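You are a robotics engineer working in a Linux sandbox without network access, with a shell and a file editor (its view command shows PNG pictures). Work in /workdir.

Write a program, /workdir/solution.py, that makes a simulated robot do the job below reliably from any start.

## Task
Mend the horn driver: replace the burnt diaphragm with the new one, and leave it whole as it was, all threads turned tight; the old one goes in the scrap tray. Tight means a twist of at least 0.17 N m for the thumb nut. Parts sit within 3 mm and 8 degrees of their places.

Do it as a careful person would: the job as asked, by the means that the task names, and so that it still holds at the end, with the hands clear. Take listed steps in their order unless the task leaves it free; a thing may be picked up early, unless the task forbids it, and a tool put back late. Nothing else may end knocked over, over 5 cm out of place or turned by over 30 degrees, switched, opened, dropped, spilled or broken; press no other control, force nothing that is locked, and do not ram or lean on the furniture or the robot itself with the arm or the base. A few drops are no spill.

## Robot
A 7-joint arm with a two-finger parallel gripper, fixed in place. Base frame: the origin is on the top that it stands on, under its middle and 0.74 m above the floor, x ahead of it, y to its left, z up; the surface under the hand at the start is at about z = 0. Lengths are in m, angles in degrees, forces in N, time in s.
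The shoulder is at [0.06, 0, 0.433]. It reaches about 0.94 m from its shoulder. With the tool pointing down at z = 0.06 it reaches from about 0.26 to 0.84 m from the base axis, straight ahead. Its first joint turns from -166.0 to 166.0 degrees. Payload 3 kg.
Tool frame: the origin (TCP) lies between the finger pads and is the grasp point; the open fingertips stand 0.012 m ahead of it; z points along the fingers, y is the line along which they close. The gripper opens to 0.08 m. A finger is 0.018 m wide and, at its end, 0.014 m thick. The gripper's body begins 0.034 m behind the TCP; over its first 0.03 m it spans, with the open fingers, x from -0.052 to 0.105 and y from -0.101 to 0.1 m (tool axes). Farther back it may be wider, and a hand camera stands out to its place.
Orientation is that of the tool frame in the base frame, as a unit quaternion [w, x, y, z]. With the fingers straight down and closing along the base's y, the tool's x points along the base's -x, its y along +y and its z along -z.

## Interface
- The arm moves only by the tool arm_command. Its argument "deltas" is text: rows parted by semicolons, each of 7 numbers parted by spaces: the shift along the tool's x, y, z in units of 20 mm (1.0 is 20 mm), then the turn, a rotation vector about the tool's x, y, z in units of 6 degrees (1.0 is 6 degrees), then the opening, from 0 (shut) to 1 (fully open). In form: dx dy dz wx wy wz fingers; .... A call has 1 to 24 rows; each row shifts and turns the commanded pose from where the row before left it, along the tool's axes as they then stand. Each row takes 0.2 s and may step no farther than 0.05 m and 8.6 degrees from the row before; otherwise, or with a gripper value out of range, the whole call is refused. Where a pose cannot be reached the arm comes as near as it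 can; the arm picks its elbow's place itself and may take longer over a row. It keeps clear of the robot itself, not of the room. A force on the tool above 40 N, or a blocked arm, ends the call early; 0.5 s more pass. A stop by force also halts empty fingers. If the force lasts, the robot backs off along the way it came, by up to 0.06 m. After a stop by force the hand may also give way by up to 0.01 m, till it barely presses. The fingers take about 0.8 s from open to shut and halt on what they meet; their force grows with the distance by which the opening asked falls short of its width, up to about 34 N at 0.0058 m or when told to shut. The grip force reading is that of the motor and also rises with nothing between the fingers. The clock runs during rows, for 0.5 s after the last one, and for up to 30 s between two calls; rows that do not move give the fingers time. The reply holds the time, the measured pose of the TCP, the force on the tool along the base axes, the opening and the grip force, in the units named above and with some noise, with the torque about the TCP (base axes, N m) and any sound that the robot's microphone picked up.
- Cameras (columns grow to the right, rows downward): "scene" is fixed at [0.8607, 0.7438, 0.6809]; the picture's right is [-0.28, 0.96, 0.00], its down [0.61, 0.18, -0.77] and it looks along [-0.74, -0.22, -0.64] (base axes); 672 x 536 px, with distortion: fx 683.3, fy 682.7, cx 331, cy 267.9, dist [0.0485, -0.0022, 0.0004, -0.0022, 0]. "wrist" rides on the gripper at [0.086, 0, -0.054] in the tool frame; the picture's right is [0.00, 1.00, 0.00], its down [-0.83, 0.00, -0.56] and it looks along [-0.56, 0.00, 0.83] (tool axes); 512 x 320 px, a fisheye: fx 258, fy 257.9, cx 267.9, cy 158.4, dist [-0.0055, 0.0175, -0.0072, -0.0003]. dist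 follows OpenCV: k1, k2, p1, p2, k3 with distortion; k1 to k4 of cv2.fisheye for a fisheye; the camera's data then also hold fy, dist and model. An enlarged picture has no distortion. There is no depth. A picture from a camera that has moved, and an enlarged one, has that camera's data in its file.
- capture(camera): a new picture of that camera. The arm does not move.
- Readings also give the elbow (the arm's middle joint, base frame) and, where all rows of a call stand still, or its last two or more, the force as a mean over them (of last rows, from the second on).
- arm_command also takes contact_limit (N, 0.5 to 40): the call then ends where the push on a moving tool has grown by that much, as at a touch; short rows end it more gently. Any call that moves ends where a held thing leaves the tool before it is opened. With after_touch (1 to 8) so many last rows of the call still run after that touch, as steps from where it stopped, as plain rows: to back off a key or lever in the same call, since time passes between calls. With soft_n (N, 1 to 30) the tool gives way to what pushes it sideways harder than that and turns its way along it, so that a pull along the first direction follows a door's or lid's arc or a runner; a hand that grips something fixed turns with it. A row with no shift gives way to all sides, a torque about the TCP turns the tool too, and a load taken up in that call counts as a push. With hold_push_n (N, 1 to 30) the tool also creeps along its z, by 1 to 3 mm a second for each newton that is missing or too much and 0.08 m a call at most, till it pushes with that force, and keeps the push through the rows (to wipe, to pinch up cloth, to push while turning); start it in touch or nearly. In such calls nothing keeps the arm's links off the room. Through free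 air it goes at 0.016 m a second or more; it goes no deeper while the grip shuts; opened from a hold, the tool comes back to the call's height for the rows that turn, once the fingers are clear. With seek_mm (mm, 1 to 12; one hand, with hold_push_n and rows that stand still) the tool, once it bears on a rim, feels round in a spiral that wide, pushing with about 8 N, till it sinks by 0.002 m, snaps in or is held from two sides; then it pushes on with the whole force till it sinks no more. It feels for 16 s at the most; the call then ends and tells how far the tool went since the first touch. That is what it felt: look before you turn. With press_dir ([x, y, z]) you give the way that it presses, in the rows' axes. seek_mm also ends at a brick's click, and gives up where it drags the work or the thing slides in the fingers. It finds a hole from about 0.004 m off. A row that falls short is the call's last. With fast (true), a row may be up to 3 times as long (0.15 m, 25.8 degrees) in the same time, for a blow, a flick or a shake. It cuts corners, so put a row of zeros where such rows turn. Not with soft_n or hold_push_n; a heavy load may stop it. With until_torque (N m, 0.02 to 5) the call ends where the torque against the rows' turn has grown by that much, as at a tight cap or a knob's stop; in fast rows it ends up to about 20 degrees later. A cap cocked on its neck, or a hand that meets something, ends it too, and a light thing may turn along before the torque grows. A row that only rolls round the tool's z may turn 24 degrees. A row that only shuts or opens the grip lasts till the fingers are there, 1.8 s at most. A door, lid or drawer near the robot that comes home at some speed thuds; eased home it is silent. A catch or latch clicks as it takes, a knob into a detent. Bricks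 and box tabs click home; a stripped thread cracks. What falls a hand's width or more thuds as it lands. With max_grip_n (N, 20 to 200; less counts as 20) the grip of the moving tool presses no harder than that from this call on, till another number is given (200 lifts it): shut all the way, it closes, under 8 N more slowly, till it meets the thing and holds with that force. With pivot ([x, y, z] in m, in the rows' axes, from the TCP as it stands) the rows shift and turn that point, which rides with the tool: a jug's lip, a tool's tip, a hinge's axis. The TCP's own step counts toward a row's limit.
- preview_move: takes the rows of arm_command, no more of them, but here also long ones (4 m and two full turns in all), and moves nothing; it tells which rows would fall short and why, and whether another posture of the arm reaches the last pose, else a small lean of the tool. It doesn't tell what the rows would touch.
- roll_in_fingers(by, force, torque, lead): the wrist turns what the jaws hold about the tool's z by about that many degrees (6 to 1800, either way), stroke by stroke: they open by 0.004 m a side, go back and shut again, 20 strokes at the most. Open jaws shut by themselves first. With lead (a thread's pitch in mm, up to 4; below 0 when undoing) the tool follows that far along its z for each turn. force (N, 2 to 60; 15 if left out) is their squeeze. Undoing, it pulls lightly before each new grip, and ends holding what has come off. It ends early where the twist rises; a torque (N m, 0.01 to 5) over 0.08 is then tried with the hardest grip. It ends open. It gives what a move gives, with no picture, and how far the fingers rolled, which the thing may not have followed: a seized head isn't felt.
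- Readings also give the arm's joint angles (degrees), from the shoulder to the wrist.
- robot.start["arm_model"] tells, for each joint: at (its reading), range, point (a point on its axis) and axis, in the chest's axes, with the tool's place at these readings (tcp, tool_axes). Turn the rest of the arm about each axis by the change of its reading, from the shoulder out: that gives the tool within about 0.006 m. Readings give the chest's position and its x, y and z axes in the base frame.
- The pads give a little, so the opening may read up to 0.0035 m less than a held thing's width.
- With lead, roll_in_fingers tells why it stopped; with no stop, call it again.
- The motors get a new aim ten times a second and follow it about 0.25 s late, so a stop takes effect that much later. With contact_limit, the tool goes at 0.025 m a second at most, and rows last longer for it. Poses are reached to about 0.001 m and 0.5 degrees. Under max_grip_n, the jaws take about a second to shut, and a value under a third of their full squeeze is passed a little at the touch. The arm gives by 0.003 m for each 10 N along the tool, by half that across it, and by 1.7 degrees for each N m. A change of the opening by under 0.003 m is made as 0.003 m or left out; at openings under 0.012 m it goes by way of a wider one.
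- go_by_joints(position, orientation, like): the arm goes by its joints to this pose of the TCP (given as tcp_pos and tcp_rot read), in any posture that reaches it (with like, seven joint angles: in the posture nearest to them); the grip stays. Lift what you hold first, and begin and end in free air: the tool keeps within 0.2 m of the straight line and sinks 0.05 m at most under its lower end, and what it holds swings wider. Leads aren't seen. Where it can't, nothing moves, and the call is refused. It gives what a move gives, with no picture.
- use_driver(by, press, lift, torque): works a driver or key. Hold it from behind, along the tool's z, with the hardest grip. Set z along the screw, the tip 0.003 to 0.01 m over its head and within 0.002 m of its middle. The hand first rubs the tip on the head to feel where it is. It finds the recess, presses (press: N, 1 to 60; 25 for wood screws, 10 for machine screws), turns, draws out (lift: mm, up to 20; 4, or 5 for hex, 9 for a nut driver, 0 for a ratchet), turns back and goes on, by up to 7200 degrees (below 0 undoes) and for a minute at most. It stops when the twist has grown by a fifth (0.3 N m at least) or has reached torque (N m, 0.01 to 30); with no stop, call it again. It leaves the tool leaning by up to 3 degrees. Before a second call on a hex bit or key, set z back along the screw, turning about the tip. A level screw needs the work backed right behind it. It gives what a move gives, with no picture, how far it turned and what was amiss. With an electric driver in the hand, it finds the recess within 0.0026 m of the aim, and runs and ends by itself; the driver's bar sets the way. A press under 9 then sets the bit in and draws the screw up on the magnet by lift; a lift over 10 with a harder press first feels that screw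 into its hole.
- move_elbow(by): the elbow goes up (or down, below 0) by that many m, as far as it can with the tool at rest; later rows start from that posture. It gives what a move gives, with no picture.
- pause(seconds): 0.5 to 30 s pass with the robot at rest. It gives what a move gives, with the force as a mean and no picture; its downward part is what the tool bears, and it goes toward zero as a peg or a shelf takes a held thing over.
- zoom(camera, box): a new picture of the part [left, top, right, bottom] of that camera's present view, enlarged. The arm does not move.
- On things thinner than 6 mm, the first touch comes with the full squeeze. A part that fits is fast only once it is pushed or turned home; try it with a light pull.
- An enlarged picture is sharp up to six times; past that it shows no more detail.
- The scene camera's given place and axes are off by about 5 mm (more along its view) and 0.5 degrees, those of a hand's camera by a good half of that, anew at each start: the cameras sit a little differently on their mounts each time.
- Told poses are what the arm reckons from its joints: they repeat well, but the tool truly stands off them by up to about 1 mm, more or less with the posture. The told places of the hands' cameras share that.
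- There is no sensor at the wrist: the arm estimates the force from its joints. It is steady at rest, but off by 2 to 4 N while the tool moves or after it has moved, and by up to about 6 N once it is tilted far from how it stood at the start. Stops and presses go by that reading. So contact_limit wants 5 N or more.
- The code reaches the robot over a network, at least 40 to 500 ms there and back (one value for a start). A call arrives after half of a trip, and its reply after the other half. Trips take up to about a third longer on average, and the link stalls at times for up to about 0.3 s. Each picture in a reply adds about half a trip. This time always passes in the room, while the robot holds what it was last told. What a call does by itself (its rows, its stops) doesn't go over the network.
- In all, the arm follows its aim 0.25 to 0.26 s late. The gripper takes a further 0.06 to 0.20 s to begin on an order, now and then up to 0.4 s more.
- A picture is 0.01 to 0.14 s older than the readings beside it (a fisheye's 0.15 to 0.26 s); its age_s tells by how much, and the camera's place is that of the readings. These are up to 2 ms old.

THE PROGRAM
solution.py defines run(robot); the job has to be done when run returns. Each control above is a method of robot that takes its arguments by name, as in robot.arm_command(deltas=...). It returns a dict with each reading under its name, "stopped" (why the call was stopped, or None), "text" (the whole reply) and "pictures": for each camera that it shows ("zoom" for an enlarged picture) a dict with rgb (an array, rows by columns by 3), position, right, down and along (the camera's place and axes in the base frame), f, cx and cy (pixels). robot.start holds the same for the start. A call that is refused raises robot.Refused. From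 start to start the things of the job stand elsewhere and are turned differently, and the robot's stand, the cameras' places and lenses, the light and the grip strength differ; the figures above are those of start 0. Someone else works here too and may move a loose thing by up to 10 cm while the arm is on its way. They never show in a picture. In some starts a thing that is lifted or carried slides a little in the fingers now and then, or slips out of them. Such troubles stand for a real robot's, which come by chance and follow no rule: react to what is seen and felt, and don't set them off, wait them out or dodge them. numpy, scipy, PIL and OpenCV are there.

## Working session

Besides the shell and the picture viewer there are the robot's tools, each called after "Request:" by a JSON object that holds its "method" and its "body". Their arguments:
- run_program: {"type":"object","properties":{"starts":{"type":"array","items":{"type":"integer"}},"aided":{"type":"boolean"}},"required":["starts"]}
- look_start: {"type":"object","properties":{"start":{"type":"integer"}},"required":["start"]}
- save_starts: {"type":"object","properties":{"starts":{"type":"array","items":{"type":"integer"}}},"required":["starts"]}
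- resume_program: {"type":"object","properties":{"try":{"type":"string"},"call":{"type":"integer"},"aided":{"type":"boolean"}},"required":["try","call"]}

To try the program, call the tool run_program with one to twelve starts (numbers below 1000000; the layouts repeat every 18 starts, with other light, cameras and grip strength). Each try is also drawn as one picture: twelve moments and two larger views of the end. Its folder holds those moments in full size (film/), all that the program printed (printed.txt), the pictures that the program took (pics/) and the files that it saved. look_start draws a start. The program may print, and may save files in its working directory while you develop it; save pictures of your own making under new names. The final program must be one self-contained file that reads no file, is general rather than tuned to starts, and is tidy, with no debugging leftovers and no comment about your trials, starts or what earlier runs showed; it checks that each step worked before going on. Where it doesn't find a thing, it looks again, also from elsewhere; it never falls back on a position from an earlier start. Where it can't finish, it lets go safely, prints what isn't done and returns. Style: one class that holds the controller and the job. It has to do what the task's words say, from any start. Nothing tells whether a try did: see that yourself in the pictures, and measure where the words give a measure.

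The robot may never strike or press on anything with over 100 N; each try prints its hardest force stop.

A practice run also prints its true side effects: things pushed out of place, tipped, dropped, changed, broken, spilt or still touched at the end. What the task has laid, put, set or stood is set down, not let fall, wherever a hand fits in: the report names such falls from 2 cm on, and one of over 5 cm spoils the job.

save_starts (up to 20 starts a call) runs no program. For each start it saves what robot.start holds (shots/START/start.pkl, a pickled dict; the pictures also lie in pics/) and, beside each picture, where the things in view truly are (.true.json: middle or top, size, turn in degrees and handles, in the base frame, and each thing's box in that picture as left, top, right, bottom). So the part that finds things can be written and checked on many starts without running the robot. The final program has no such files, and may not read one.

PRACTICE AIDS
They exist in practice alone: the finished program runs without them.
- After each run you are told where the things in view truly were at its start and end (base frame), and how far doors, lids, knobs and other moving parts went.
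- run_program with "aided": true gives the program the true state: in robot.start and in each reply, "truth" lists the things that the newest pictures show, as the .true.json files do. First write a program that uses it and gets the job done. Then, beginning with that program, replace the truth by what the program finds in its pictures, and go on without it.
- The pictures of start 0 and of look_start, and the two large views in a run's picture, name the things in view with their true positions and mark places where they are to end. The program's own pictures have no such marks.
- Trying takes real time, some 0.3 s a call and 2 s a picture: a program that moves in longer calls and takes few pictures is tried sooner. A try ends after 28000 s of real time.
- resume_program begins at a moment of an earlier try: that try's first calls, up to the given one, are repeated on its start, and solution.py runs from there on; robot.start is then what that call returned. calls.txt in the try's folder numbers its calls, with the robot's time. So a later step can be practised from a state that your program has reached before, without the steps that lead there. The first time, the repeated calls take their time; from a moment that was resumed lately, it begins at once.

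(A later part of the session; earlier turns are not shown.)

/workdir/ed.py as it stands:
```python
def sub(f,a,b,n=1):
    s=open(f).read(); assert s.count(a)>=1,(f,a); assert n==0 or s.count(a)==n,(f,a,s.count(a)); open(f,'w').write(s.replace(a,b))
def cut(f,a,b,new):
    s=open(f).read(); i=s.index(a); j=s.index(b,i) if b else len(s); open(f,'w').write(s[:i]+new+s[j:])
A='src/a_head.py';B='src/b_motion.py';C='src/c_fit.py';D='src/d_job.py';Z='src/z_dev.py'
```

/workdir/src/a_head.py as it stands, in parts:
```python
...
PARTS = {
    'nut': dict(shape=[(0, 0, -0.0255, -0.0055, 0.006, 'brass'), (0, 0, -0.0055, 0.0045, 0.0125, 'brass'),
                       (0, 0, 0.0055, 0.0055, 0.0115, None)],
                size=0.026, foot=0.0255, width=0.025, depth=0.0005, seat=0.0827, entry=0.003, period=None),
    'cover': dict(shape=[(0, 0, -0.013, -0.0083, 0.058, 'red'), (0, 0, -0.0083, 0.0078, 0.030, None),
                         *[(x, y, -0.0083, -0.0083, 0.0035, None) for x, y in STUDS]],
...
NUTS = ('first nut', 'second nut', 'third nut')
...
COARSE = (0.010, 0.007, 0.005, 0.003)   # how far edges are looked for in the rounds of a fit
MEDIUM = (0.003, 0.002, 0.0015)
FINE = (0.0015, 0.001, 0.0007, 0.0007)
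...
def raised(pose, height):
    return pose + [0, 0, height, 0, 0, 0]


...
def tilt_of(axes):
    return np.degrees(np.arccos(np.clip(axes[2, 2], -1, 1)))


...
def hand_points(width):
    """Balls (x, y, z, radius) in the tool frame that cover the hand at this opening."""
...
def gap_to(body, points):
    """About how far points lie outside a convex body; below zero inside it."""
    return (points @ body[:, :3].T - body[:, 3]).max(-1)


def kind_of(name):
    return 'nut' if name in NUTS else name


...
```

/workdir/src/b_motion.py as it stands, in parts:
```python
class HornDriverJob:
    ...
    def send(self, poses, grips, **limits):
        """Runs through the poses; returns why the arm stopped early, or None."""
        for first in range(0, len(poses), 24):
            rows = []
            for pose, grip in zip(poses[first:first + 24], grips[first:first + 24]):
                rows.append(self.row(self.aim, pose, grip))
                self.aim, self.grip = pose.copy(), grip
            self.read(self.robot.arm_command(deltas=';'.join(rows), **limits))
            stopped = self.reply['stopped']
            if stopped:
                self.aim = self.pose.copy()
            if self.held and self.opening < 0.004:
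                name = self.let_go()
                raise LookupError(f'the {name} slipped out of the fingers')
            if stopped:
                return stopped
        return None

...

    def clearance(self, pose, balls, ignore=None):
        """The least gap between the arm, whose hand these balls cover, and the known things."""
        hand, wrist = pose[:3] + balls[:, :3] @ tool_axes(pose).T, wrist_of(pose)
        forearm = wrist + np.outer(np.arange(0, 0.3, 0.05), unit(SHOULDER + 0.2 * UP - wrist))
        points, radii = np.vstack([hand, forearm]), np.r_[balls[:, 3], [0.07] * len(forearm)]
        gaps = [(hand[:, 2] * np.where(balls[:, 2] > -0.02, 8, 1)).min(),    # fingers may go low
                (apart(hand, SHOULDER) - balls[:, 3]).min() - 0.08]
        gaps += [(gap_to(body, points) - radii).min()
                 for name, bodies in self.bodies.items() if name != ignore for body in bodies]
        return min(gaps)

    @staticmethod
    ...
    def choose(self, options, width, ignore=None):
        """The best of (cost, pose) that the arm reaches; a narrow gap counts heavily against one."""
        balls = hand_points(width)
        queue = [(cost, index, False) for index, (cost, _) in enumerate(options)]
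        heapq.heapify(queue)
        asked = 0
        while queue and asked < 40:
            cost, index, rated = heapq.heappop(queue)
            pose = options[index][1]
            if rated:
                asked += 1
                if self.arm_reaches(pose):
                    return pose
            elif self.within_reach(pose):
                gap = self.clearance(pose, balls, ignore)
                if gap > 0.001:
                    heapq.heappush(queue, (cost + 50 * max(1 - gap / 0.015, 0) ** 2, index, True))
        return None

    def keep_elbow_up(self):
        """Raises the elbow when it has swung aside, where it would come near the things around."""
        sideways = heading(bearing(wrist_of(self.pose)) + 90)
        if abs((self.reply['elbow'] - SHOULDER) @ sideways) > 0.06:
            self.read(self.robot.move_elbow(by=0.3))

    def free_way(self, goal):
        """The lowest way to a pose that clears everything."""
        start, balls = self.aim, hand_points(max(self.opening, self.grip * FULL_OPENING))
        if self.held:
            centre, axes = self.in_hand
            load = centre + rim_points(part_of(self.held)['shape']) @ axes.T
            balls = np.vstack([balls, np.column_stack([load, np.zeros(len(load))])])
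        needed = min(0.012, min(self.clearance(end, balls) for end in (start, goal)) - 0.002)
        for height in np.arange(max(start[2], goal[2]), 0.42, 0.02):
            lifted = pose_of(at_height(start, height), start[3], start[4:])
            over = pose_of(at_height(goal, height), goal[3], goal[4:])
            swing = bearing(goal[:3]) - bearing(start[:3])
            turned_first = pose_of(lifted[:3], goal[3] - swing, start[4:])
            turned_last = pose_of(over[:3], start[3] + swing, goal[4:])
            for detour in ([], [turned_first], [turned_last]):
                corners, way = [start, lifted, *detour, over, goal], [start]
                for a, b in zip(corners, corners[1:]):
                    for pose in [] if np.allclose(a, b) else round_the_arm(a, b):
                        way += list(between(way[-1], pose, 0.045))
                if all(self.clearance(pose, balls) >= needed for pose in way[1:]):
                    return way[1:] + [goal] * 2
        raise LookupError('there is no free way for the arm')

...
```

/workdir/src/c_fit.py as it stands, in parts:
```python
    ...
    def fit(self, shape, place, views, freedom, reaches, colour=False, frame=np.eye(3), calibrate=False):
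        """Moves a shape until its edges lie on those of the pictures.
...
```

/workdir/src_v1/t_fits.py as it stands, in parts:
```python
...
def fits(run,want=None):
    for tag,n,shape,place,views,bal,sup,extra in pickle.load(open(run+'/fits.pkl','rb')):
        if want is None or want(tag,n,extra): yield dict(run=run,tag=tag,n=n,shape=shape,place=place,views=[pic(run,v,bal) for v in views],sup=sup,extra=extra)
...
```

```bash
cd /workdir && cat src/c_fit.py
```

```text
    # ---------------------------------------------------------------- fitting shapes

    def fit(self, shape, place, views, freedom, reaches, colour=False, frame=np.eye(3), calibrate=False):
        """Moves a shape until its edges lie on those of the pictures.

        freedom tells how far it may shift along and turn about the axes of frame (m, radians).
        With colour, the borders of its coloured pieces are used; with calibrate, the hand camera's
        mount is corrected too. Returns the place and the share of edges that were found there.
        """
        centre, axes = place
        spread = np.r_[freedom, np.repeat([0.002, 0.004], 3) * calibrate]
        moved = np.zeros(12)
        for reach in reaches:
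            slopes, offsets, weights = [], [], []
            for view in views:
                points, across, pieces, borders = outlines(shape, axes.T @ (view['eye'] - centre))
                points, across, image = centre + points @ axes.T, across @ axes.T, view['image']
                if colour:
                    tint = next(piece[5] for piece in shape if piece[5])
                    use = borders & np.array([piece[5] == tint for piece in shape])[pieces]
                    points, across, image = points[use], across[use], mask_of(view, tint)
                if not len(points):
                    return place, 0.0
                offset, weight = find_edges(view, image, points, across, reach, colour)
                slopes.append(np.hstack([across @ frame, np.cross(points - centre, across) @ frame,
                                         -across @ view['tool'],
                                         -np.cross(points - view['eye'], across) @ view['tool']]))
                offsets.append(offset)
                weights.append(weight)
            slopes, offsets, weights = map(np.concatenate, (slopes, offsets, weights))
            slopes, step = slopes * spread / reach, np.zeros(12)
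            for tolerance in (1.0, 0.7, 0.5, 0.35, 0.35):
                trust = 4 * weights / (1 + ((offsets / reach - slopes @ step) / tolerance) ** 2) ** 2
                step = np.linalg.solve(slopes.T @ (slopes * trust[:, None]) + np.eye(12),
                                       slopes.T @ (trust * offsets / reach) - moved)
            moved += step
            step *= spread
            centre, axes = centre + frame @ step[:3], spin(frame @ step[3:6]) @ axes
            if calibrate:
                self.mount_shift += step[6:9]
                self.mount_turn = spin(step[9:]) @ self.mount_turn
                for view in views:
                    self.place_camera(view)
        return (centre, axes), np.mean((weights > 0.15) & (np.abs(offsets) < 0.6 * reach))

    @staticmethod
    def contrast(shape, place, views):
        """How well the edges of a shape's off-centre pieces show at this place."""
        centre, axes = place
        marks = np.array([bool(piece[0] or piece[1]) for piece in shape])
        steps = []
        for view in views:
            points, across, pieces, _ = outlines(shape, axes.T @ (view['eye'] - centre))
            pairs = points[:, None] + np.array([[-0.0008], [0.0008]]) * across[:, None]
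            seen = sample(view, view['image'], centre + pairs @ axes.T, np.nan)[marks[pieces]]
            steps += list(np.linalg.norm(seen[:, 0] - seen[:, 1], axis=1) / (seen.max((1, 2)) + 0.1))
        return np.mean(np.minimum(np.nan_to_num(steps), 0.4)) if steps else 0.0

    def turned_to_fit(self, shape, place, views, turns):
        """The turn about its own axis, of those given, at which a shape's marks show best."""
        centre, axes = place
        return max(turns, key=lambda turn: self.contrast(shape, (centre, axes @ about_z(turn)), views))

    def best_fit(self, shape, starts, views, freedom, frame=np.eye(3)):
        """Fits a shape's round pieces from several starts, with and without the help of colour."""
        shape, fits = round_pieces(shape), []
        for start in starts:
            for place in (start, self.fit(shape, start, views, freedom, COARSE, True, frame)[0]):
                fits.append(self.fit(shape, place, views, freedom, MEDIUM + FINE, frame=frame))
        return sorted(fits, key=lambda fit: -fit[1])

    def fit_loose(self, name, views, centre, turn):
        """The place of a part that lies near this centre in any attitude."""
        shape, period = part_of(name)['shape'], part_of(name)['period']
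        if name in NUTS:
            leans = [UPRIGHT, (180, 0), *(heading(np.arange(0, 360, 30))[:, :2] * 80)]
            starts = [(centre + 0.007 * leaning(lean)[:, 2], leaning(lean)) for lean in leans]
        else:
            leans = [UPRIGHT, *(heading(np.arange(0, 360, 45))[:, :2] * 22)]
            starts = [(centre, leaning(lean)) for lean in leans]
        freedom = [0.01, 0.01, 0.01, 0.3, 0.3, 0.3]
        for (centre, axes), support in self.best_fit(shape, starts, views, freedom):
            if (centre + rim_points(shape) @ axes.T)[:, 2].min() > -0.004:
                axes = leaning(lean_of(axes[:, 2])) @ about_z(turn)
                if not period:
                    return (centre, axes), support
                turns = np.arange(-period / 2, period / 2, 1.0)
                axes = axes @ about_z(self.turned_to_fit(shape, (centre, axes), views, turns))
                return self.fit(shape, (centre, axes), views, freedom, FINE)
        return starts[0], 0.0

    def driver_shape(self):
        """What shows of the driver with the parts that are on it now."""
        if 'cover' in self.fitted:
            shape = shifted(round_pieces(PARTS['cover']['shape']), 0, 0, PARTS['cover']['seat'])
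            floor = shape[0][3]
        else:
            floor = MAGNET_TOP
            shape = [(0, 0, floor, floor, 0.060, None)]
            for kind in self.fitted:
                shape += shifted(round_pieces(PARTS[kind]['shape']), 0, 0, PARTS[kind]['seat'])
            if not self.fitted:
                shape += [(0, 0, floor, floor, 0.0133, 'red'), (0, 0, floor, floor, 0.0159, None)]
                shape += self.pin_shape(self.pins)
        for nut, (x, y) in zip(NUTS, STUDS):
            if nut in self.fitted:
                head = [(*piece[:5], None) for piece in PARTS['nut']['shape'][1:]]
                shape += shifted(head, x, y, PARTS['nut']['seat'])
            else:
                shape += [(x, y, floor, STUD_TOP - 0.0014, 0.0029, None),
                          (x, y, STUD_TOP, STUD_TOP, 0.0021, None)]
        return shape

    @staticmethod
    def pin_shape(turn):
        return [(*(side * PIN_RADIUS * heading(turn)[:2]), MAGNET_TOP, PIN_TOP, 0.0012, None)
                for side in (-1, 1)]

    def fit_driver(self, views, near=None, calibrate=False):
        """Fits the driver from its last place, or afresh near a point; tells whether it fits."""
        shape, place = self.driver_shape(), self.driver
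        sliding, turning = [0.01, 0.01, 0, 0, 0, 0], [0.005, 0.005, 0, 0, 0, 0.05]
        if near is not None:
            place = at_height(near, 0), np.eye(3) if place is None else place[1]
            place, _ = self.fit(shape, place, views, sliding, COARSE, colour=True, calibrate=calibrate)
        place, _ = self.fit(round_pieces(shape), place, views, sliding, MEDIUM, calibrate=calibrate)
        turns = np.arange(-4, 4.1, 0.5) if near is None else np.arange(-60, 60, 0.7)
        place = place[0], place[1] @ about_z(self.turned_to_fit(shape, place, views, turns))
        if not self.fitted:
            self.pins = max((0, 60, 120), key=lambda turn: self.contrast(self.pin_shape(turn), place, views))
            shape = self.driver_shape()
        place, support = self.fit(shape, place, views, turning, FINE, calibrate=calibrate)
        if support < 0.45:
            return False
        self.driver = centre, axes = place
        self.bodies['magnet'] = [post(centre, 0.063, MAGNET_TOP)] + [
            post(centre + axes @ [x, y, 0], 0.004, STUD_TOP) for x, y in STUDS]
        for name in self.fitted:
            self.note(name, self.seat_of(name))
        return True

    def seat_of(self, name):
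        """A part's centre and axes when it is home on the driver."""
        centre, axes = self.driver
        x, y = STUDS[NUTS.index(name)] if name in NUTS else (0, 0)
        turn = self.pins if name in ('new', 'burnt') else 0
        return centre + axes @ [x, y, part_of(name)['seat']], axes @ about_z(turn)

    def note(self, name, place):
        self.places[name] = place
        self.bodies[name] = bodies_of(part_of(name)['shape'], *place)

    # ---------------------------------------------------------------- finding things

    def hover(self, point, height, turn=None, unlike=None):
        """Brings the hand over a point to look at it: at about this turn, or far from that one."""
        way, options = bearing(point), []
        for offset in np.arange(TURN_RANGE[0] + 5, TURN_RANGE[1], 15):
            if unlike is None:
                cost = 0.03 * abs(way + offset - (self.aim[3] if turn is None else turn))
            else:
                cost = 0.1 * abs(abs(way + offset - unlike) - 120)
            for lean in (0, 10, 20, -10, -20, -30):
                for extra in (0, 0.03, 0.07):
                    pose = pose_of(point, way + offset, heading(way - 90)[:2] * lean)
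                    options.append((cost + 0.5 * abs(lean) + 150 * extra, backed(pose, height + extra)))
        pose = self.choose(options, FULL_OPENING)
        if pose is not None:
            self.travel(pose)
        return pose is not None

    def sightings(self, name, last, floor=0.0):
        """Places at which to look for a thing: where it was, then wherever a wider look shows it."""
        if last is not None:
            yield last
        middle = 0.0 if self.driver is None else bearing(self.driver[0])
        outlooks = [None] + [at_height(last, 0.0)] * (last is not None) + [
            at_height(SHOULDER, 0.0) + 0.5 * heading(middle + turn) for turn in (0, -35, 35, -70, 70)]
        for outlook in outlooks:
            if outlook is not None and not self.hover(outlook, 0.33, bearing(outlook)):
                continue
            for camera in ('scene',) if outlook is None else ('wrist', 'scene'):
                for score, centre, _ in self.patches(self.wide(camera), name, floor)[:2]:
                    if score > 0.15 or floor > 0 and score > 0.05:
                        yield centre

    def see_cork(self, view, around):
        for score, centre, turn in self.patches(view, 'cork', 0, around, 0.25)[:1]:
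            if score > 0.55:
                self.bodies['cork'] = [prism(centre, turn, [0.041] * 4, 0.010), post(centre, 0.024, 0.018)]

    def see_tray(self, view, least):
        """Notes the tray if it shows well enough in this picture."""
        half_length, half_width, height, floor = TRAY
        for score, centre, turn in self.patches(view, 'tray')[:1]:
            if score > least:
                self.tray = at_height(centre, floor), turn
                self.bodies['tray'] = [
                    prism(centre + (out - 0.002) * heading(turn + side), turn + side, [0.004, span] * 2, height)
                    for side, out, span in zip((0, 90, 180, 270), [half_length, half_width] * 2,
                                               [half_width, half_length] * 2)]
                return True
        return False

    def see_driver(self, turn=None):
        """Looks at the driver from above and notes its exact place."""
        self.hover(at_height(self.driver[0], 0.06), 0.08, turn)
        if self.fit_driver([self.close_up(at_height(self.driver[0], 0.06), 0.068)]):
            return
        top = next((kind for kind in ('cover', 'new', 'burnt') if kind in self.fitted), 'pole')
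        for near in self.sightings(top, self.driver[0], MAGNET_TOP):
            if self.hover(at_height(near, 0.06), 0.12):
                for _, centre, _ in self.patches(self.wide('wrist'), top, MAGNET_TOP, near, 0.2)[:1]:
                    self.hover(at_height(centre, 0.06), 0.08, turn)
                    if self.fit_driver([self.close_up(at_height(centre, 0.06), 0.075)], centre):
                        return
        raise LookupError('the driver is not to be seen')

    def close_up_of(self, name, place):
        return self.close_up(place[0], part_of(name)['size'] + 0.008)

    def shows_at(self, name, place):
        """Whether a part lies at about this place, in the hand camera's sight; notes it if so."""
        shape, views = part_of(name)['shape'], [self.close_up_of(name, place)]
        place, _ = self.best_fit(shape, [place], views, [0.005, 0.005, 0, 0, 0, 0])[0]
        if part_of(name)['period']:
            place = place[0], place[1] @ about_z(self.turned_to_fit(shape, place, views, np.arange(-12, 13)))
        place, support = self.fit(shape, place, views, [0.003, 0.003, 0, 0, 0, 0.03], FINE)
        if support > 0.55:
            self.note(name, place)
        return support > 0.55

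    def locate(self, name):
        """Finds a loose part, measures it from two sides and notes its place."""
        last, axes = self.places.get(name, (None, np.eye(3)))
        on_driver = PARTS['cover']['seat'] - 0.008 if 'cover' in self.fitted else MAGNET_TOP
        for near in self.sightings(name, last):
            over_driver = apart(near, self.driver[0]) < 0.09
            if not self.hover(at_height(near, 0.06 if over_driver else 0.015), 0.1):
                continue
            if near is last and name in self.stood and self.shows_at(name, self.places[name]):
                return
            view = self.wide('wrist')
            self.see_cork(view, near)
            found = self.patches(view, name, 0, near, 0.2)
            found += [(score + 0.5, centre, turn) for score, centre, turn in
                      self.patches(view, name, on_driver, near, 0.2) if apart(centre, self.driver[0]) < 0.065]
            for _, centre, _ in sorted(found, key=lambda patch: 3 * apart(patch[1], near) - patch[0])[:2]:
                if apart(centre, near) > 0.02 and not self.hover(centre, 0.1):
                    continue
                radius = part_of(name)['size'] + 0.014
                near, views = centre, [self.close_up(centre, radius)]
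                self.hover(centre, 0.1, unlike=self.aim[3])
                views.append(self.close_up(centre, radius))
                place, support = self.fit_loose(name, views, centre, angle_of(axes[:, 0]))
                if support > 0.5:
                    self.see_cork(self.wide('wrist'), centre)
                    self.swap_nuts(name, place)
                    self.note(name, place)
                    self.stood.discard(name)
                    return
        raise LookupError(f'the {name} is not to be seen')

    def swap_nuts(self, name, place):
        """The nuts are alike: when the one found is another, that one takes over the lost one's part."""
        for other in set(NUTS) - self.fitted - {name} if name in NUTS else ():
            if apart(self.places[other][0], place[0]) < 0.012:
                self.note(other, self.places[name])
                self.stood.discard(other)

    def measure_held(self):
        """Measures how the part sits in the fingers, between which it can only slide and swivel."""
        part, tool = part_of(self.held), tool_axes(self.pose)
        shape, (centre, axes) = part['shape'], self.held_place(self.pose)
        views = [self.close_up_of(self.held, (centre, axes))]
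        freedom = [0.004, 0.0004, 0.004, 0.006, 0.1, 0.006]
        for pitches, least in (((0, -2.5, 2.5), 0.65), ((0, -8, 8, -16, 16, -28, 28), 0.45)):
            starts = [(centre, spin(np.radians(pitch) * tool[:, 1]) @ axes) for pitch in pitches]
            place, support = self.best_fit(shape, starts, views, freedom, tool)[0]
            if support > least:
                break
        else:
            raise LookupError(f'the {self.held} does not show well in the fingers')
        if part['period']:
            turn = self.turned_to_fit(shape, place, views, np.arange(-25, 25, 0.5))
            place, freedom[5] = (place[0], place[1] @ about_z(turn)), 0.03
            place, _ = self.fit(shape, place, views, freedom, FINE, frame=tool)
        self.in_hand = tool.T @ (place[0] - self.pose[:3]), tool.T @ place[1]

    def held_place(self, pose):
        tool = tool_axes(pose)
        return pose[:3] + tool @ self.in_hand[0], tool @ self.in_hand[1]

    def survey(self):
        """Finds the driver and what stands round it, and corrects the hand camera on the driver."""
        scene = self.view(self.robot.start['pictures']['scene'], 'scene')
        self.wide('wrist')
        guesses = [centre for _, centre, _ in self.patches(scene, 'cover', MAGNET_TOP)]
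        self.move(pose_of(at_height(self.aim, max(self.aim[2], 0.33)), self.aim[3]))
        for near in self.sightings('cover', guesses[0] if guesses else None, MAGNET_TOP):
            if not self.hover(at_height(near, 0), 0.33, bearing(near)):
                continue
            del self.balance['wrist']
            above = self.wide('wrist')
            found = [centre for score, centre, _ in self.patches(above, 'cover', MAGNET_TOP, near, 0.2)
                     if score > 0.35]
            if found:
                break
        else:
            raise LookupError('the driver is not to be seen')
        centre, scene = found[0], self.wide('scene')
        for _, seen, _ in self.patches(scene, 'cover', MAGNET_TOP)[:1]:
            if apart(seen, centre) < 0.04:
                self.scene_shift += centre - seen
                self.place_camera(scene)
        self.find_leaflet([scene], centre)
        self.bodies['magnet'] = [post(centre, 0.07, 0.09)]

        views, self.table_views = [], [scene, above]
        for turn, height, aside in ((0, 0.17, 0.035), (-70, 0.135, 0), (10, 0.12, 0), (90, 0.14, -0.03),
                                    (170, 0.12, 0), (170, 0.16, 0.03)):
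            turn += bearing(centre)
            self.travel(pose_of(at_height(centre, height) + aside * heading(turn + 90), turn))
            views.append(self.close_up(at_height(centre, 0.066), 0.072))
            if height > 0.13:
                self.table_views.append(self.wide('wrist'))
        if not self.fit_driver(views, centre, calibrate=True):
            raise LookupError('the driver does not show well')
        for view in self.table_views:
            self.place_camera(view)
        self.find_leaflet(self.table_views, centre)
        self.see_cork(scene, centre)
        self.see_tray(scene, 0.4)
        for score, seen, _ in self.patches(scene, 'new')[:1]:
            if score > 0.15:
                self.note('new', (seen, np.eye(3)))
```

```bash
cd /workdir && cat src/d_job.py src/z_dev.py
```

```text
    # ---------------------------------------------------------------- handling parts

    def plan_grasp(self, name):
        """The best pose at which to close the fingers round a part."""
        part, (centre, axes), options = part_of(name), self.places[name], []
        pitches = [0] if name in self.fitted else np.arange(-180, 180, 5)
        holds = [(0, 0), (0, 0.002), (0, 0.004)]            # off the pads' middle: aside and ahead
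        if name in NUTS and tilt_of(axes) > 20:
            holds += [(-0.003, 0.006), (0.003, 0.006), (-0.005, 0.008), (0.005, 0.008)]
        for turn in np.arange(0, 360, 5):
            awkward = 0
            if name == 'cover':
                awkward = 2 * abs(wrap(turn + 90, 120))     # one hole is to face the camera
            elif name == 'new':
                off = abs(wrap(turn - 90, 60))              # the fingers are to pass between the studs
                awkward = 0.1 * off if off <= 10 else 15
            for pitch in pitches:
                tool = axes @ about_z(turn) @ FINGERS_DOWN @ spin([0, np.radians(pitch), 0])
                if tool[2, 2] > -0.6:
                    continue
                for aside, ahead in holds:
                    pose = pose_with(centre - tool @ [aside, 0, part['depth'] + ahead], tool)
                    cost = (awkward + abs(pitch) + 0.3 * np.linalg.norm(pose[4:]) + 1500 * ahead
                            + 0.01 * abs(pose[3] - self.aim[3]))
                    options.append((cost, pose))
        pose = self.choose(options, part['width'] + 0.01, ignore=name)
        if pose is None:
            raise LookupError(f'the hand does not get at the {name}')
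        return pose

    def pick(self, name):
        """Takes a part from the driver, or from wherever it lies, and lifts it."""
        part = part_of(name)
        if name in self.fitted:
            self.see_driver()
        else:
            self.locate(name)
        grasp, place = self.plan_grasp(name), self.places[name]
        self.set_opening(part['width'] + 0.01)
        self.travel(backed(grasp, 0.045))
        (centre, _), support = self.fit(round_pieces(part['shape']), place, [self.close_up_of(name, place)],
                                        [0.003, 0.003, 0, 0, 0, 0], MEDIUM + FINE)
        if support < 0.4 or apart(centre, place[0]) > 0.002:
            raise LookupError(f'the {name} is no longer where it was')
        if not self.approach(backed(grasp, 0.022)) or self.move(backed(self.aim, -0.022), 0.003, contact_limit=7):
            raise LookupError(f'the fingers met something beside the {name}')
        self.set_opening(0)
        if not self.grips(name):
            raise LookupError(f'the fingers did not close on the {name}')
        self.take(name, place)
        self.fitted.discard(name)
        if self.move(raised(self.aim, 0.02), 0.002, contact_limit=12):
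            self.let_go()
            if apart(place[0], self.seat_of(name)[0]) < 0.003:
                self.fitted.add(name)
            raise LookupError(f'the {name} does not come free')
        self.move(raised(self.aim, 0.008), rest=2)
        self.measure_held()

    def grips(self, name):
        """Whether the shut fingers stand as far apart as this part is wide; the pads give a little."""
        return abs(self.opening + 0.001 - part_of(name)['width']) < 0.003

    def take(self, name, place):
        """Notes that the fingers hold the part that is at this place."""
        tool = tool_axes(self.pose)
        self.held, self.in_hand = name, (tool.T @ (place[0] - self.pose[:3]) * [1, 0, 1], tool.T @ place[1])
        del self.bodies[name]
        self.stood.discard(name)

    def let_go(self):
        """Notes that the part is no longer held, and where it was last."""
        name, self.held = self.held, None
        self.note(name, self.held_place(self.pose))
        return name

    def release(self):
        width = part_of(self.let_go())['width']
        self.set_opening(width + 0.01)
        self.move(backed(self.aim, 0.045), 0.01, rest=2)

    def lower(self, goal, entry=0.0):
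        """Lowers the held part until it touches; tells how far above the goal that was."""
        start = raised(goal, entry + 0.004)
        self.travel(raised(goal, 0.035))
        if self.approach(start):
            self.move(raised(self.aim, -entry - 0.0075), 0.001, contact_limit=6)
        return self.pose[2] - goal[2]

    def free_spot(self, name):
        """A point of bare table near the driver with room for a part and for the hand."""
        radius = max(piece[4] for piece in part_of(name)['shape'])
        spots = np.vstack([self.driver[0] + out * heading(np.arange(0, 360, 8))
                           for out in np.arange(0.13, 0.3, 0.015)])
        rings = spots[:, None] + np.vstack([share * (radius + 0.03) * heading(np.arange(0, 360, 30))
                                            for share in (0.1, 0.55, 1.0)])
        bare = np.max([sample(view, mask_of(view, 'table'), rings) for view in self.table_views], 0).mean(1)
        costs = apart(spots, self.driver[0]) + np.maximum(0.97 - bare, 0) * 3
        costs += 5 * np.maximum(np.abs(apart(spots, SHOULDER) - 0.52) - 0.17, 0)
        askew = tilt_of(FINGERS_DOWN @ self.in_hand[1]) > 20
        for other, bodies in self.bodies.items():
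            wanted = {'magnet': 0.075, 'leaflet': 0.16, 'stand': 0.13, 'new': 0.1}.get(other, 0.05)
            if other not in self.fitted:
                gaps = np.min([gap_to(body, spots) for body in bodies], 0) - radius
                costs += 5 * np.maximum(wanted + 0.04 * askew - gaps, 0) + 10 * (gaps < 0.015)
        return spots[costs.argmin()]

    def plan_set_down(self, name, points):
        """The pose that stands the held part on one of these points, as upright as the arm can."""
        part, (centre, axes), options = part_of(name), self.in_hand, []
        rims = centre + np.vstack([rim_points(part['shape']), -part['foot'] * UP]) @ axes.T
        own_lean = lean_of(FINGERS_DOWN @ axes[:, 2])
        leans = [UPRIGHT] + [heading(way)[:2] * lean for lean in range(8, 50, 8) for way in range(0, 360, 30)]
        for turn in bearing(points[0]) + np.arange(TURN_RANGE[0] + 5, TURN_RANGE[1], 10):
            righting = -about_z(turn)[:2, :2] @ own_lean
            for lean in [righting, *np.outer(np.arange(20, 56, 2.5), unit(righting)), *leans]:
                tool = tool_axes(pose_of(points[0], turn, lean))
                cost = tilt_of(tool @ axes) + 0.02 * abs(turn - self.aim[3])
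                over = at_height(-tool @ centre, -(rims @ tool[2]).min())
                options += [(cost + 200 * apart(point, points[0]), pose_of(point + over, turn, lean))
                            for point in points]
        pose = self.choose(options, part['width'] + 0.01)
        if pose is None:
            raise LookupError(f'there is no way to set the {name} down')
        return pose

    def set_down(self, points):
        """Stands the held part on one of these points; tells whether it stays upright there."""
        name = self.held
        goal = self.plan_set_down(name, points)
        above = self.lower(goal)
        if above > 0.008:
            self.bodies[f'obstacle {len(self.bodies)}'] = [post(self.held_place(goal)[0], 0.03, above)]
            raise LookupError(f'the {name} met something on its way down')
        self.release()
        centre, axes = self.places[name]
        upright = at_height(centre, points[0][2] + part_of(name)['foot']), about_z(angle_of(axes[:, 0]))
        if self.shows_at(name, upright):
            self.stood.add(name)
        return name in self.stood

    def park(self):
        return self.set_down([self.free_spot(self.held)])

    def plan_seating(self, name):
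        """The pose that brings the held part home on the driver, or None if this hold won't do."""
        part, (centre, axes), (target, seat) = part_of(name), self.in_hand, self.seat_of(name)
        foot, askew = -part['foot'] * UP, tilt_of(FINGERS_DOWN @ axes)
        if askew > (5 if name in NUTS else 12):
            return None
        if name in NUTS:
            target = target + THREAD_LENGTH * UP
            tools = [about_z(bearing(target) + STROKE[1]) @ FINGERS_DOWN]
        else:
            tools = [seat @ about_z(turn) @ axes.T for turn in range(0, 360, part['period'])]
        options = []
        for index, tool in enumerate(tools):
            if askew < 1.5:
                tool = about_z(pose_with(target, tool)[3]) @ FINGERS_DOWN
            pose = pose_with(target + foot - tool @ (centre + axes @ foot), tool)
            options.append((5 * (index > 0) * (name == 'cover') + 0.01 * abs(pose[3] - self.aim[3]), pose))
        return self.choose(options, part['width'] + 0.004)

    def seat(self, name):
        """Fetches a part and lowers it onto its pins or studs; it is still held afterwards."""
        entry = part_of(name)['entry']
        for _ in range(4):
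            if name == 'cover':
                self.see_driver()
            self.pick(name)
            goal = self.plan_seating(name)
            if goal is not None:
                break
            self.park()
        else:
            raise LookupError(f'no hold on the {name} suits its seat')
        for nudge in (0, 0, *(0.0007 * heading(np.array([0, 180, 90, 270])))):
            if name == 'cover':
                self.travel(raised(goal, 0.035))
            else:
                self.see_driver(goal[3])
            self.measure_held()
            goal = self.plan_seating(name)
            if goal is None:
                break
            goal[:3] += nudge
            above = self.lower(goal, entry)
            if abs(above) < 0.002:
                return
            self.move(raised(goal, 0.035), 0.005)
        raise LookupError(f'the {name} does not go home')

    # ---------------------------------------------------------------- threads

    def reach_nut(self, name, turn):
        """Brings the open fingers round a nut on its stud; returns the stud's point for the TCP."""
        self.set_opening(NUT_OPENING)
        self.see_driver(bearing(self.driver[0]) + turn)
        point = at_height(self.seat_of(name)[0], NUT_GRIP_HEIGHT)
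        grasp = pose_of(point, bearing(point) + turn)
        self.travel(raised(grasp, 0.035))
        if not self.approach(raised(grasp, 0.022)) or self.move(raised(self.aim, -0.022), 0.003, contact_limit=7):
            raise LookupError(f'the fingers met something beside the {name}')
        return self.aim[:3].copy()

    @staticmethod
    def rolled(start, turn):
        """A pose, followed by those that roll the hand from it to this turn from its bearing."""
        last = bearing(start[:3]) + turn
        turns = np.linspace(start[3], last, int(np.ceil(abs(last - start[3]) / 23.9)) + 1)
        return [pose_of(start[:3], turn, start[4:]) for turn in turns]

    def regrip(self, point, turn):
        """Takes a new hold of a nut on its stud, with the hand at this turn."""
        back = self.rolled(pose_of(point, self.aim[3], self.aim[4:]), turn)
        grips = [self.grip, *[NUT_OPENING / FULL_OPENING] * len(back), 0]
        if self.send([back[0], *back, back[-1]], grips) or not self.grips('nut'):
            raise LookupError('the fingers did not close on the nut')

    def stroke(self, turn, pull):
        """Rolls the gripped nut while pulling or pressing lightly; tells whether it came to a stop."""
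        poses = self.rolled(raised(self.aim, pull), turn)
        closing = poses[-1][3] < self.aim[3]
        stopped = self.send(poses, [0] * len(poses), **({'until_torque': TIGHT} if closing else {}))
        if stopped and 'torque' not in stopped:
            raise LookupError('the turn of the nut was stopped: ' + stopped)
        return bool(stopped)

    def unscrew(self, name):
        """Undoes a nut and lifts it off its stud."""
        point = self.reach_nut(name, STROKE[0])
        for count in range(18):
            self.regrip(point, STROKE[0])
            self.stroke(STROKE[1], 0.0025)
            if self.aim[2] - self.pose[2] < 0.001 or count >= 9:
                self.take(name, (self.pose[:3] - 0.0005 * UP, np.eye(3)))
                self.fitted.discard(name)
                if not self.move(raised(self.aim, 0.008), 0.001, contact_limit=6):
                    self.move(raised(self.aim, 0.025), 0.01, rest=2)
                    return self.measure_held()
                self.let_go()
                self.fitted.add(name)
        raise LookupError(f'the {name} does not come off')

    def leave_nut(self):
        self.set_opening(NUT_OPENING)
        self.move(raised(self.aim, 0.03), 0.01)

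    # ---------------------------------------------------------------- the steps

    def put_aside(self, name):
        """Takes a nut or the cover off the driver and stands it on the table."""
        for _ in range(4):
            if name in NUTS and name in self.fitted:
                self.unscrew(name)
            else:
                self.pick(name)
            if self.park():
                return
        raise LookupError(f'the {name} does not stay upright')

    def find_tray(self):
        for near in self.sightings('tray', None if self.tray is None else self.tray[0]):
            if self.hover(at_height(near, 0.02), 0.13) and self.see_tray(self.wide('wrist'), 0.35):
                return
        raise LookupError('the scrap tray is not to be seen')

    def scrap_burnt(self):
        """Sets the burnt diaphragm down in the scrap tray."""
        self.find_tray()
        self.pick('burnt')
        centre, turn = self.tray
        offsets = lattice([0, -0.01, 0.01, -0.02, 0.02], [0, -0.01, 0.01], [0])[:, :3]
        if not self.set_down(centre + offsets @ about_z(turn).T):
            self.locate('burnt')
        self.find_tray()
        inside = np.abs(about_z(self.tray[1]).T @ (self.places['burnt'][0] - self.tray[0]))
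        if (inside > [TRAY[0] - 0.018, TRAY[1] - 0.018, 0.02]).any():
            raise LookupError('the burnt diaphragm is not in the tray')

    def put_on(self, name):
        """Puts the new diaphragm or the cover on the driver."""
        self.seat(name)
        self.release()
        self.fitted.add(name)
        self.hover(at_height(self.driver[0], 0.06), 0.08)
        if not self.fit_driver([self.close_up(at_height(self.driver[0], 0.06), 0.068)]):
            self.fitted.discard(name)
            raise LookupError(f'the {name} does not sit right')

    def start_nut(self, name):
        """Sets a nut on its stud and runs it down."""
        if name in self.fitted:
            point = self.reach_nut(name, STROKE[1])
        else:
            self.seat(name)
            self.let_go()
            self.fitted.add(name)
            self.stroke(STROKE[0], -0.001)
            point = at_height(self.seat_of(name)[0], NUT_GRIP_HEIGHT)
        for count in range(14):
            self.regrip(point, STROKE[1])
            if self.stroke(STROKE[0], -0.001 if count < 2 else 0) and count > 5:
                return self.leave_nut()
        self.move(raised(self.aim, 0.003), rest=1)
        taken = self.aim[2] - self.pose[2] > 0.0015
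        self.move(raised(self.aim, -0.003))
        self.leave_nut()
        if not taken:
            self.fitted.discard(name)
            raise LookupError(f'the thread of the {name} has not taken')

    def tighten(self, name):
        """Turns a nut until the wrist feels the twist that makes it tight."""
        point = self.reach_nut(name, STROKE[1])
        for _ in range(4):
            self.read(self.robot.roll_in_fingers(by=400, force=20, torque=TIGHT, lead=1.0))
            self.aim = self.pose.copy()
            if 'torque' in str(self.reply['stopped']):
                return self.leave_nut()
            self.set_opening(NUT_OPENING)
            self.move(pose_of(point, self.aim[3]))
        raise LookupError(f'the {name} does not get tight')

    def recover(self):
        """Frees the hand: what it holds is stood on the table, and it draws back."""
        self.aim = self.pose.copy()
        if self.held:
            self.move(raised(self.aim, 0.03), 0.01)
            self.park()
        else:
            self.set_opening(min(self.opening + 0.008, FULL_OPENING))
            self.move(backed(self.aim, 0.045 * (self.aim[2] < 0.12)), 0.01)

    def attempt(self, step, *arguments):
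        """Carries out a step, beginning it anew after a mishap."""
        for count in range(6):
            try:
                if count:
                    self.recover()
                return step(*arguments)
            except (LookupError, self.robot.Refused) as trouble:
                print(f'{trouble}; trying again')
        raise RuntimeError('it failed again and again')

    def withdraw(self):
        """Lets go safely and lifts the hand clear."""
        self.attempt(self.recover)
        self.move(pose_of(at_height(self.aim, max(self.aim[2], 0.22)), self.aim[3]))

    def run(self):
        steps = [('find the driver', self.survey)]
        steps += [(f'take off the {name}', self.put_aside, name) for name in (*NUTS, 'cover')]
        steps += [('put the burnt diaphragm in the scrap tray', self.scrap_burnt),
                  ('fit the new diaphragm', self.put_on, 'new'), ('fit the cover', self.put_on, 'cover')]
        steps += [(f'screw on the {name}', self.start_nut, name) for name in NUTS]
        steps += [(f'tighten the {name}', self.tighten, name) for name in NUTS]
        try:
            while steps:
                self.attempt(*steps[0][1:])
                steps.pop(0)
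            print('The driver is mended.')
        except RuntimeError as trouble:
            print(f'Stopped, as {trouble}. Not done: ' + ', '.join(step[0] for step in steps))
        self.withdraw()


import pickle, time, traceback, functools
np.set_printoptions(suppress=True, linewidth=200, precision=2)
_out = []
_print = print
def print(*a):
    line = ' '.join(str(x) for x in a); _out.append(line); open('log.txt', 'a').write(line + '\n')
class Proxy:
    def __init__(s, r): s.r = r; s.n = 0; s.truth = r.start.get('truth', []); s.start = r.start; s.Refused = r.Refused; s.t = 0; s.j = None
    def __getattr__(s, k):
        def f(**kw):
            s.n += 1; rep = getattr(s.r, k)(**kw)
            if rep.get('truth'): s.truth = rep['truth']
            s.t = rep.get('time_s', s.t)
            if 'joint angles' in rep: open('joints.txt', 'a').write('%d %s %s %s %s %s\n' % (s.n, k, rep['joint angles'], rep['tcp_pos'], rep.get('elbow'), rep.get('force')))
            if k == 'move_elbow': print('   elbow', s.j, '->', rep['joint angles'], rep.get('stopped'))
            s.j = rep.get('joint angles', s.j)
            for key in rep:
                if 'sound' in key or 'heard' in key: print('   sound', s.n, rep[key])
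            if rep.get('stopped') and 'as much as was' not in rep['stopped']: print('   !', s.n, k, str(rep['stopped'])[:70], 'F', rep.get('force'))
            if k == 'preview_move' and str(rep.get('would fall short')) not in ('None', 'none', 'no'): print('   preview', str(rep.get('would fall short'))[:130])
            if k == 'roll_in_fingers': print('   rolled', rep.get('fingers rolled'))
            return rep
        return f
TN = {'cover': 'driver cover', 'new': 'new diaphragm', 'burnt': 'burnt diaphragm', 'nut': 'thumb nut', 'magnet': 'driver magnet'}
class Dev(HornDriverJob):
    saved = []
    def tr(s, kind, c):
        T = [t for t in s.robot.truth if t['name'] == TN[kind]]
        if not T: return ''
        t = min(T, key=lambda t: np.linalg.norm(np.array(t['centre']) - c))
        return 'true %s yaw %s tilt %s' % ((np.array(t['centre']) * 1000).round(), t['yaw'], t['tilt'])
    def view(s, picture, camera):
        v = super().view(picture, camera); v['n'] = s.robot.n; return v
    def strip(s, views): return [{k: x for k, x in v.items() if not (isinstance(x, np.ndarray) and x.size > 100)} for v in views]
    def fit(s, shape, place, views, *a, **k):
        r = super().fit(shape, place, views, *a, **k); s.sup = r[1]; s.lastfit = (shape, r[0], s.strip(views), s.balance['wrist']); return r
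    def keep(s, tag, extra=None):
        s.saved.append((tag, s.robot.n, *s.lastfit, s.sup, extra)); pickle.dump(s.saved, open('fits.pkl', 'wb'))
    def say(s, *a): print('[%d %ds]' % (s.robot.n, s.robot.t), *a)
    def pl(s, p): return '%s yaw %.1f tilt %.1f' % ((p[0] * 1000).round(1), angle_of(p[1][:, 0]), tilt_of(p[1]))
    def fit_driver(s, views, near=None, calibrate=False):
        ok = super().fit_driver(views, near, calibrate); p = s.lastfit[1]; s.keep('driver', (set(s.fitted), s.pins))
        s.say('driver', s.pl(p), 'sup %.2f' % s.sup, 'pins', s.pins, s.tr('magnet', p[0]))
        if calibrate: print('   mount', s.mount_shift * 1000, Rotation.from_matrix(s.mount_turn).as_rotvec(degrees=True))
        return ok
    def best_fit(s, shape, *a, **k):
        r = super().best_fit(shape, *a, **k); s.sup = r[0][1]; s.lastfit = (s.lastfit[0], r[0][0], *s.lastfit[2:]); return r
    def fit_loose(s, name, views, centre, turn):
        kind = kind_of(name); p, sup = super().fit_loose(name, views, centre, turn); s.sup = sup; s.lastfit = (PARTS[kind]['shape'], p, *s.lastfit[2:]); s.keep('loose ' + kind, (centre, turn))
        s.say('loose', kind, s.pl(p), 'sup %.2f' % sup, s.tr(kind, p[0])); return p, sup
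    def measure_held(s):
        before = s.held_place(s.pose)
        try: super().measure_held()
        finally:
            if s.held:
                s.keep('held ' + kind_of(s.held), (before, s.pose.copy())); c, A = s.in_hand; B = FINGERS_DOWN @ A
                s.say('held', s.held, (c * 1000).round(1), 'lean', lean_of(B[:, 2]).round(1), 'yaw %.1f' % angle_of(B[:, 0]), 'sup %.2f' % s.sup, 'open', s.opening)
    def shows_at(s, name, place):
        r = super().shows_at(name, place); s.keep('shows ' + kind_of(name)); s.say('shows', name, s.pl(s.lastfit[1]), 'sup %.2f' % s.sup, s.tr(kind_of(name), place[0])); return r
    def rel(s, p): return '%s turn-az %.0f lean %s' % ((p[:3] * 1000).round(1), p[3] - bearing(p[:3]), p[4:].round(1))
    def plan_grasp(s, name):
        p = super().plan_grasp(name); s.say('grasp', name, s.rel(p), 'gap %.1f' % (1000 * s.clearance(p, hand_points(PARTS[kind_of(name)]['width'] + 0.01), name))); return p
    def take(s, name, place):
        super().take(name, place); s.say('take', name, 'precheck %.2f' % s.sup, 'open', s.opening, 'grip', s.reply['grip_force'], 'F', s.reply['force'])
    def lower(s, goal, entry=0.0):
        r = super().lower(goal, entry); s.say('lower', s.held, s.rel(goal), 'above %.1f' % (r * 1000), 'miss', ((s.pose - goal)[[0, 1, 3]] * [1000, 1000, 1]).round(1)); return r
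    def stroke(s, *a, **k):
        r = super().stroke(*a, **k); open('log.txt', 'a').write('(%.1f %.0f %.2f%s)' % ((s.aim[2] - s.pose[2]) * 1000, s.reply['force'][2], s.reply['wrist_torque'][2], '!' * r)); return r
    def attempt(s, step, *a):
        state = {k: v for k, v in s.__dict__.items() if k not in ('robot', 'lastfit', 'reply', 'lens', 'table_views')}
        state['table_views'] = s.strip(s.table_views); pickle.dump(state, open('state_%d.pkl' % s.robot.n, 'wb'))
        s.say('== step', step.__name__, *a); return super().attempt(step, *a)
    def see_tray(s, view, least):
        r = super().see_tray(view, least); s.say('tray', r, s.tray and ((s.tray[0] * 1000).round(), round(s.tray[1]))); return r

def run(robot):
    job = Dev(Proxy(robot))
    try: job.run()
    except Exception: print(traceback.format_exc())
    _print('\n'.join(l[:150] for l in _out if 'again' in l or 'mended' in l or 'Stopped' in l or 'Trace' in l)[-900:])
```

```bash
cd /workdir && rm -rf src_v2 && cp -r src src_v2 && python3 - <<'EOF'
from ed import *
# 1
sub(C,"""        for start in starts:
            for place in (start, self.fit(shape, start, views, freedom, COARSE, True, frame)[0]):
                fits.append(self.fit(shape, place, views, freedom, MEDIUM + FINE, frame=frame))
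""","""        for start in starts:
            by_colour, _ = self.fit(shape, start, views, freedom, COARSE + MEDIUM, True, frame)
            for place, reaches in ((start, MEDIUM + FINE), (by_colour, MEDIUM + FINE), (by_colour, FINE[1:])):
                fits.append(self.fit(shape, place, views, freedom, reaches, frame=frame))
""")
# 2
sub(D,"""            options.append((5 * (index > 0) * (name == 'cover') + 0.01 * abs(pose[3] - self.aim[3]), pose))
        return self.choose(options, part['width'] + 0.004)
""","""            cost = 5 * (index > 0) * (name == 'cover') + 0.01 * abs(pose[3] - self.aim[3])
            options.append((cost, raised(pose, 0.003)))     # at the end the fingertips all but touch
        pose = self.choose(options, part['width'] + 0.004)
        return None if pose is None else raised(pose, -0.003)
""")
# 3
sub(B,'''    def clearance(self, pose, balls, ignore=None):
        """The least gap between the arm, whose hand these balls cover, and the known things."""''','''    def gaps(self, pose, balls, ignore=None):
        """The gaps between the arm, whose hand these balls cover, and each known thing."""''')
sub(B,"""        gaps += [(gap_to(body, points) - radii).min()
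                 for name, bodies in self.bodies.items() if name != ignore for body in bodies]
        return min(gaps)
""","""        gaps += [min((gap_to(body, points) - radii).min() for body in bodies)
                 for name, bodies in self.bodies.items() if name != ignore]
        return np.array(gaps)
""")
sub(B,"""                gap = self.clearance(pose, balls, ignore)
                if gap > 0.001:
                    heapq.heappush(queue, (cost + 50 * max(1 - gap / 0.015, 0) ** 2, index, True))
""","""                gaps = self.gaps(pose, balls, ignore)
                if gaps.min() > 0.001:
                    cost += 50 * (np.maximum(1 - gaps / 0.015, 0) ** 2).sum()
                    heapq.heappush(queue, (cost, index, True))
""")
sub(B,"min(self.clearance(end, balls) for end in (start, goal))","min(self.gaps(end, balls).min() for end in (start, goal))")
sub(B,"if all(self.clearance(pose, balls) >= needed","if all(self.gaps(pose, balls).min() >= needed")
sub(Z,"s.clearance(p, hand_points(PARTS[kind_of(name)]['width'] + 0.01), name))","s.gaps(p, hand_points(PARTS[kind_of(name)]['width'] + 0.01), name).min())")
sub(D,"""        holds = [(0, 0), (0, 0.002), (0, 0.004)]            # off the pads' middle: aside and ahead
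        if name in NUTS and tilt_of(axes) > 20:
""","""        holds = [(0, 0), (0, 0.002), (0, 0.004)]            # off the pads' middle: aside and ahead
        fallen = name in NUTS and tilt_of(axes) > 20
        if fallen:
""")
sub(D,"""                    cost = (awkward + abs(pitch) + 0.3 * np.linalg.norm(pose[4:]) + 1500 * ahead
                            + 0.01 * abs(pose[3] - self.aim[3]))""","""                    cost = (awkward + abs(pitch) + 0.3 * np.linalg.norm(pose[4:])
                            + (1500 if fallen else 6000) * ahead + 0.01 * abs(pose[3] - self.aim[3]))""")
# 5
sub(B,"@ sideways) > 0.06:","@ sideways) > 0.14:")
# 6
sub(B,"if self.held and self.opening < 0.004:","if self.held and (self.opening < 0.004 or 'left the tool' in str(stopped)):")
EOF
grep -n "left the tool" -r runs/*/log.txt | head -5; grep -h "sound" runs/*/log.txt | sort | uniq -c | sort -rn | head; ls runs
```

```text
runs/021_start2/log.txt:131:   ! 505 arm_command stopped in row 7: the held thing left the tool; the commanded pose is  F [0.3, -0.8, -0.6]
runs/022_start4/log.txt:39:   ! 174 arm_command stopped in row 13: the held thing left the tool; the commanded pose is F [2.8, 0.5, -0.6]
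runs/022_start4/log.txt:40:the arm was stopped on its way: stopped in row 13: the held thing left the tool; the commanded pose is now the measured one; trying again
002_start1
003_start4
004_start4
005_start4
006_start4
008_start0
008_start10
008_start12
008_start13
008_start3
008_start9
009_start4
010_start4
011_start4
012_start4
013_start4
014_start4
015_start4
016_start4
017_start4
018_start4
019_start0
019_start12
019_start13
019_start5
020_start10
020_start19
020_start20
020_start22
020_start24
020_start26
020_start3
020_start9
021_start1
021_start2
021_start5
021_start7
022_start0
022_start2
022_start3
022_start4
```

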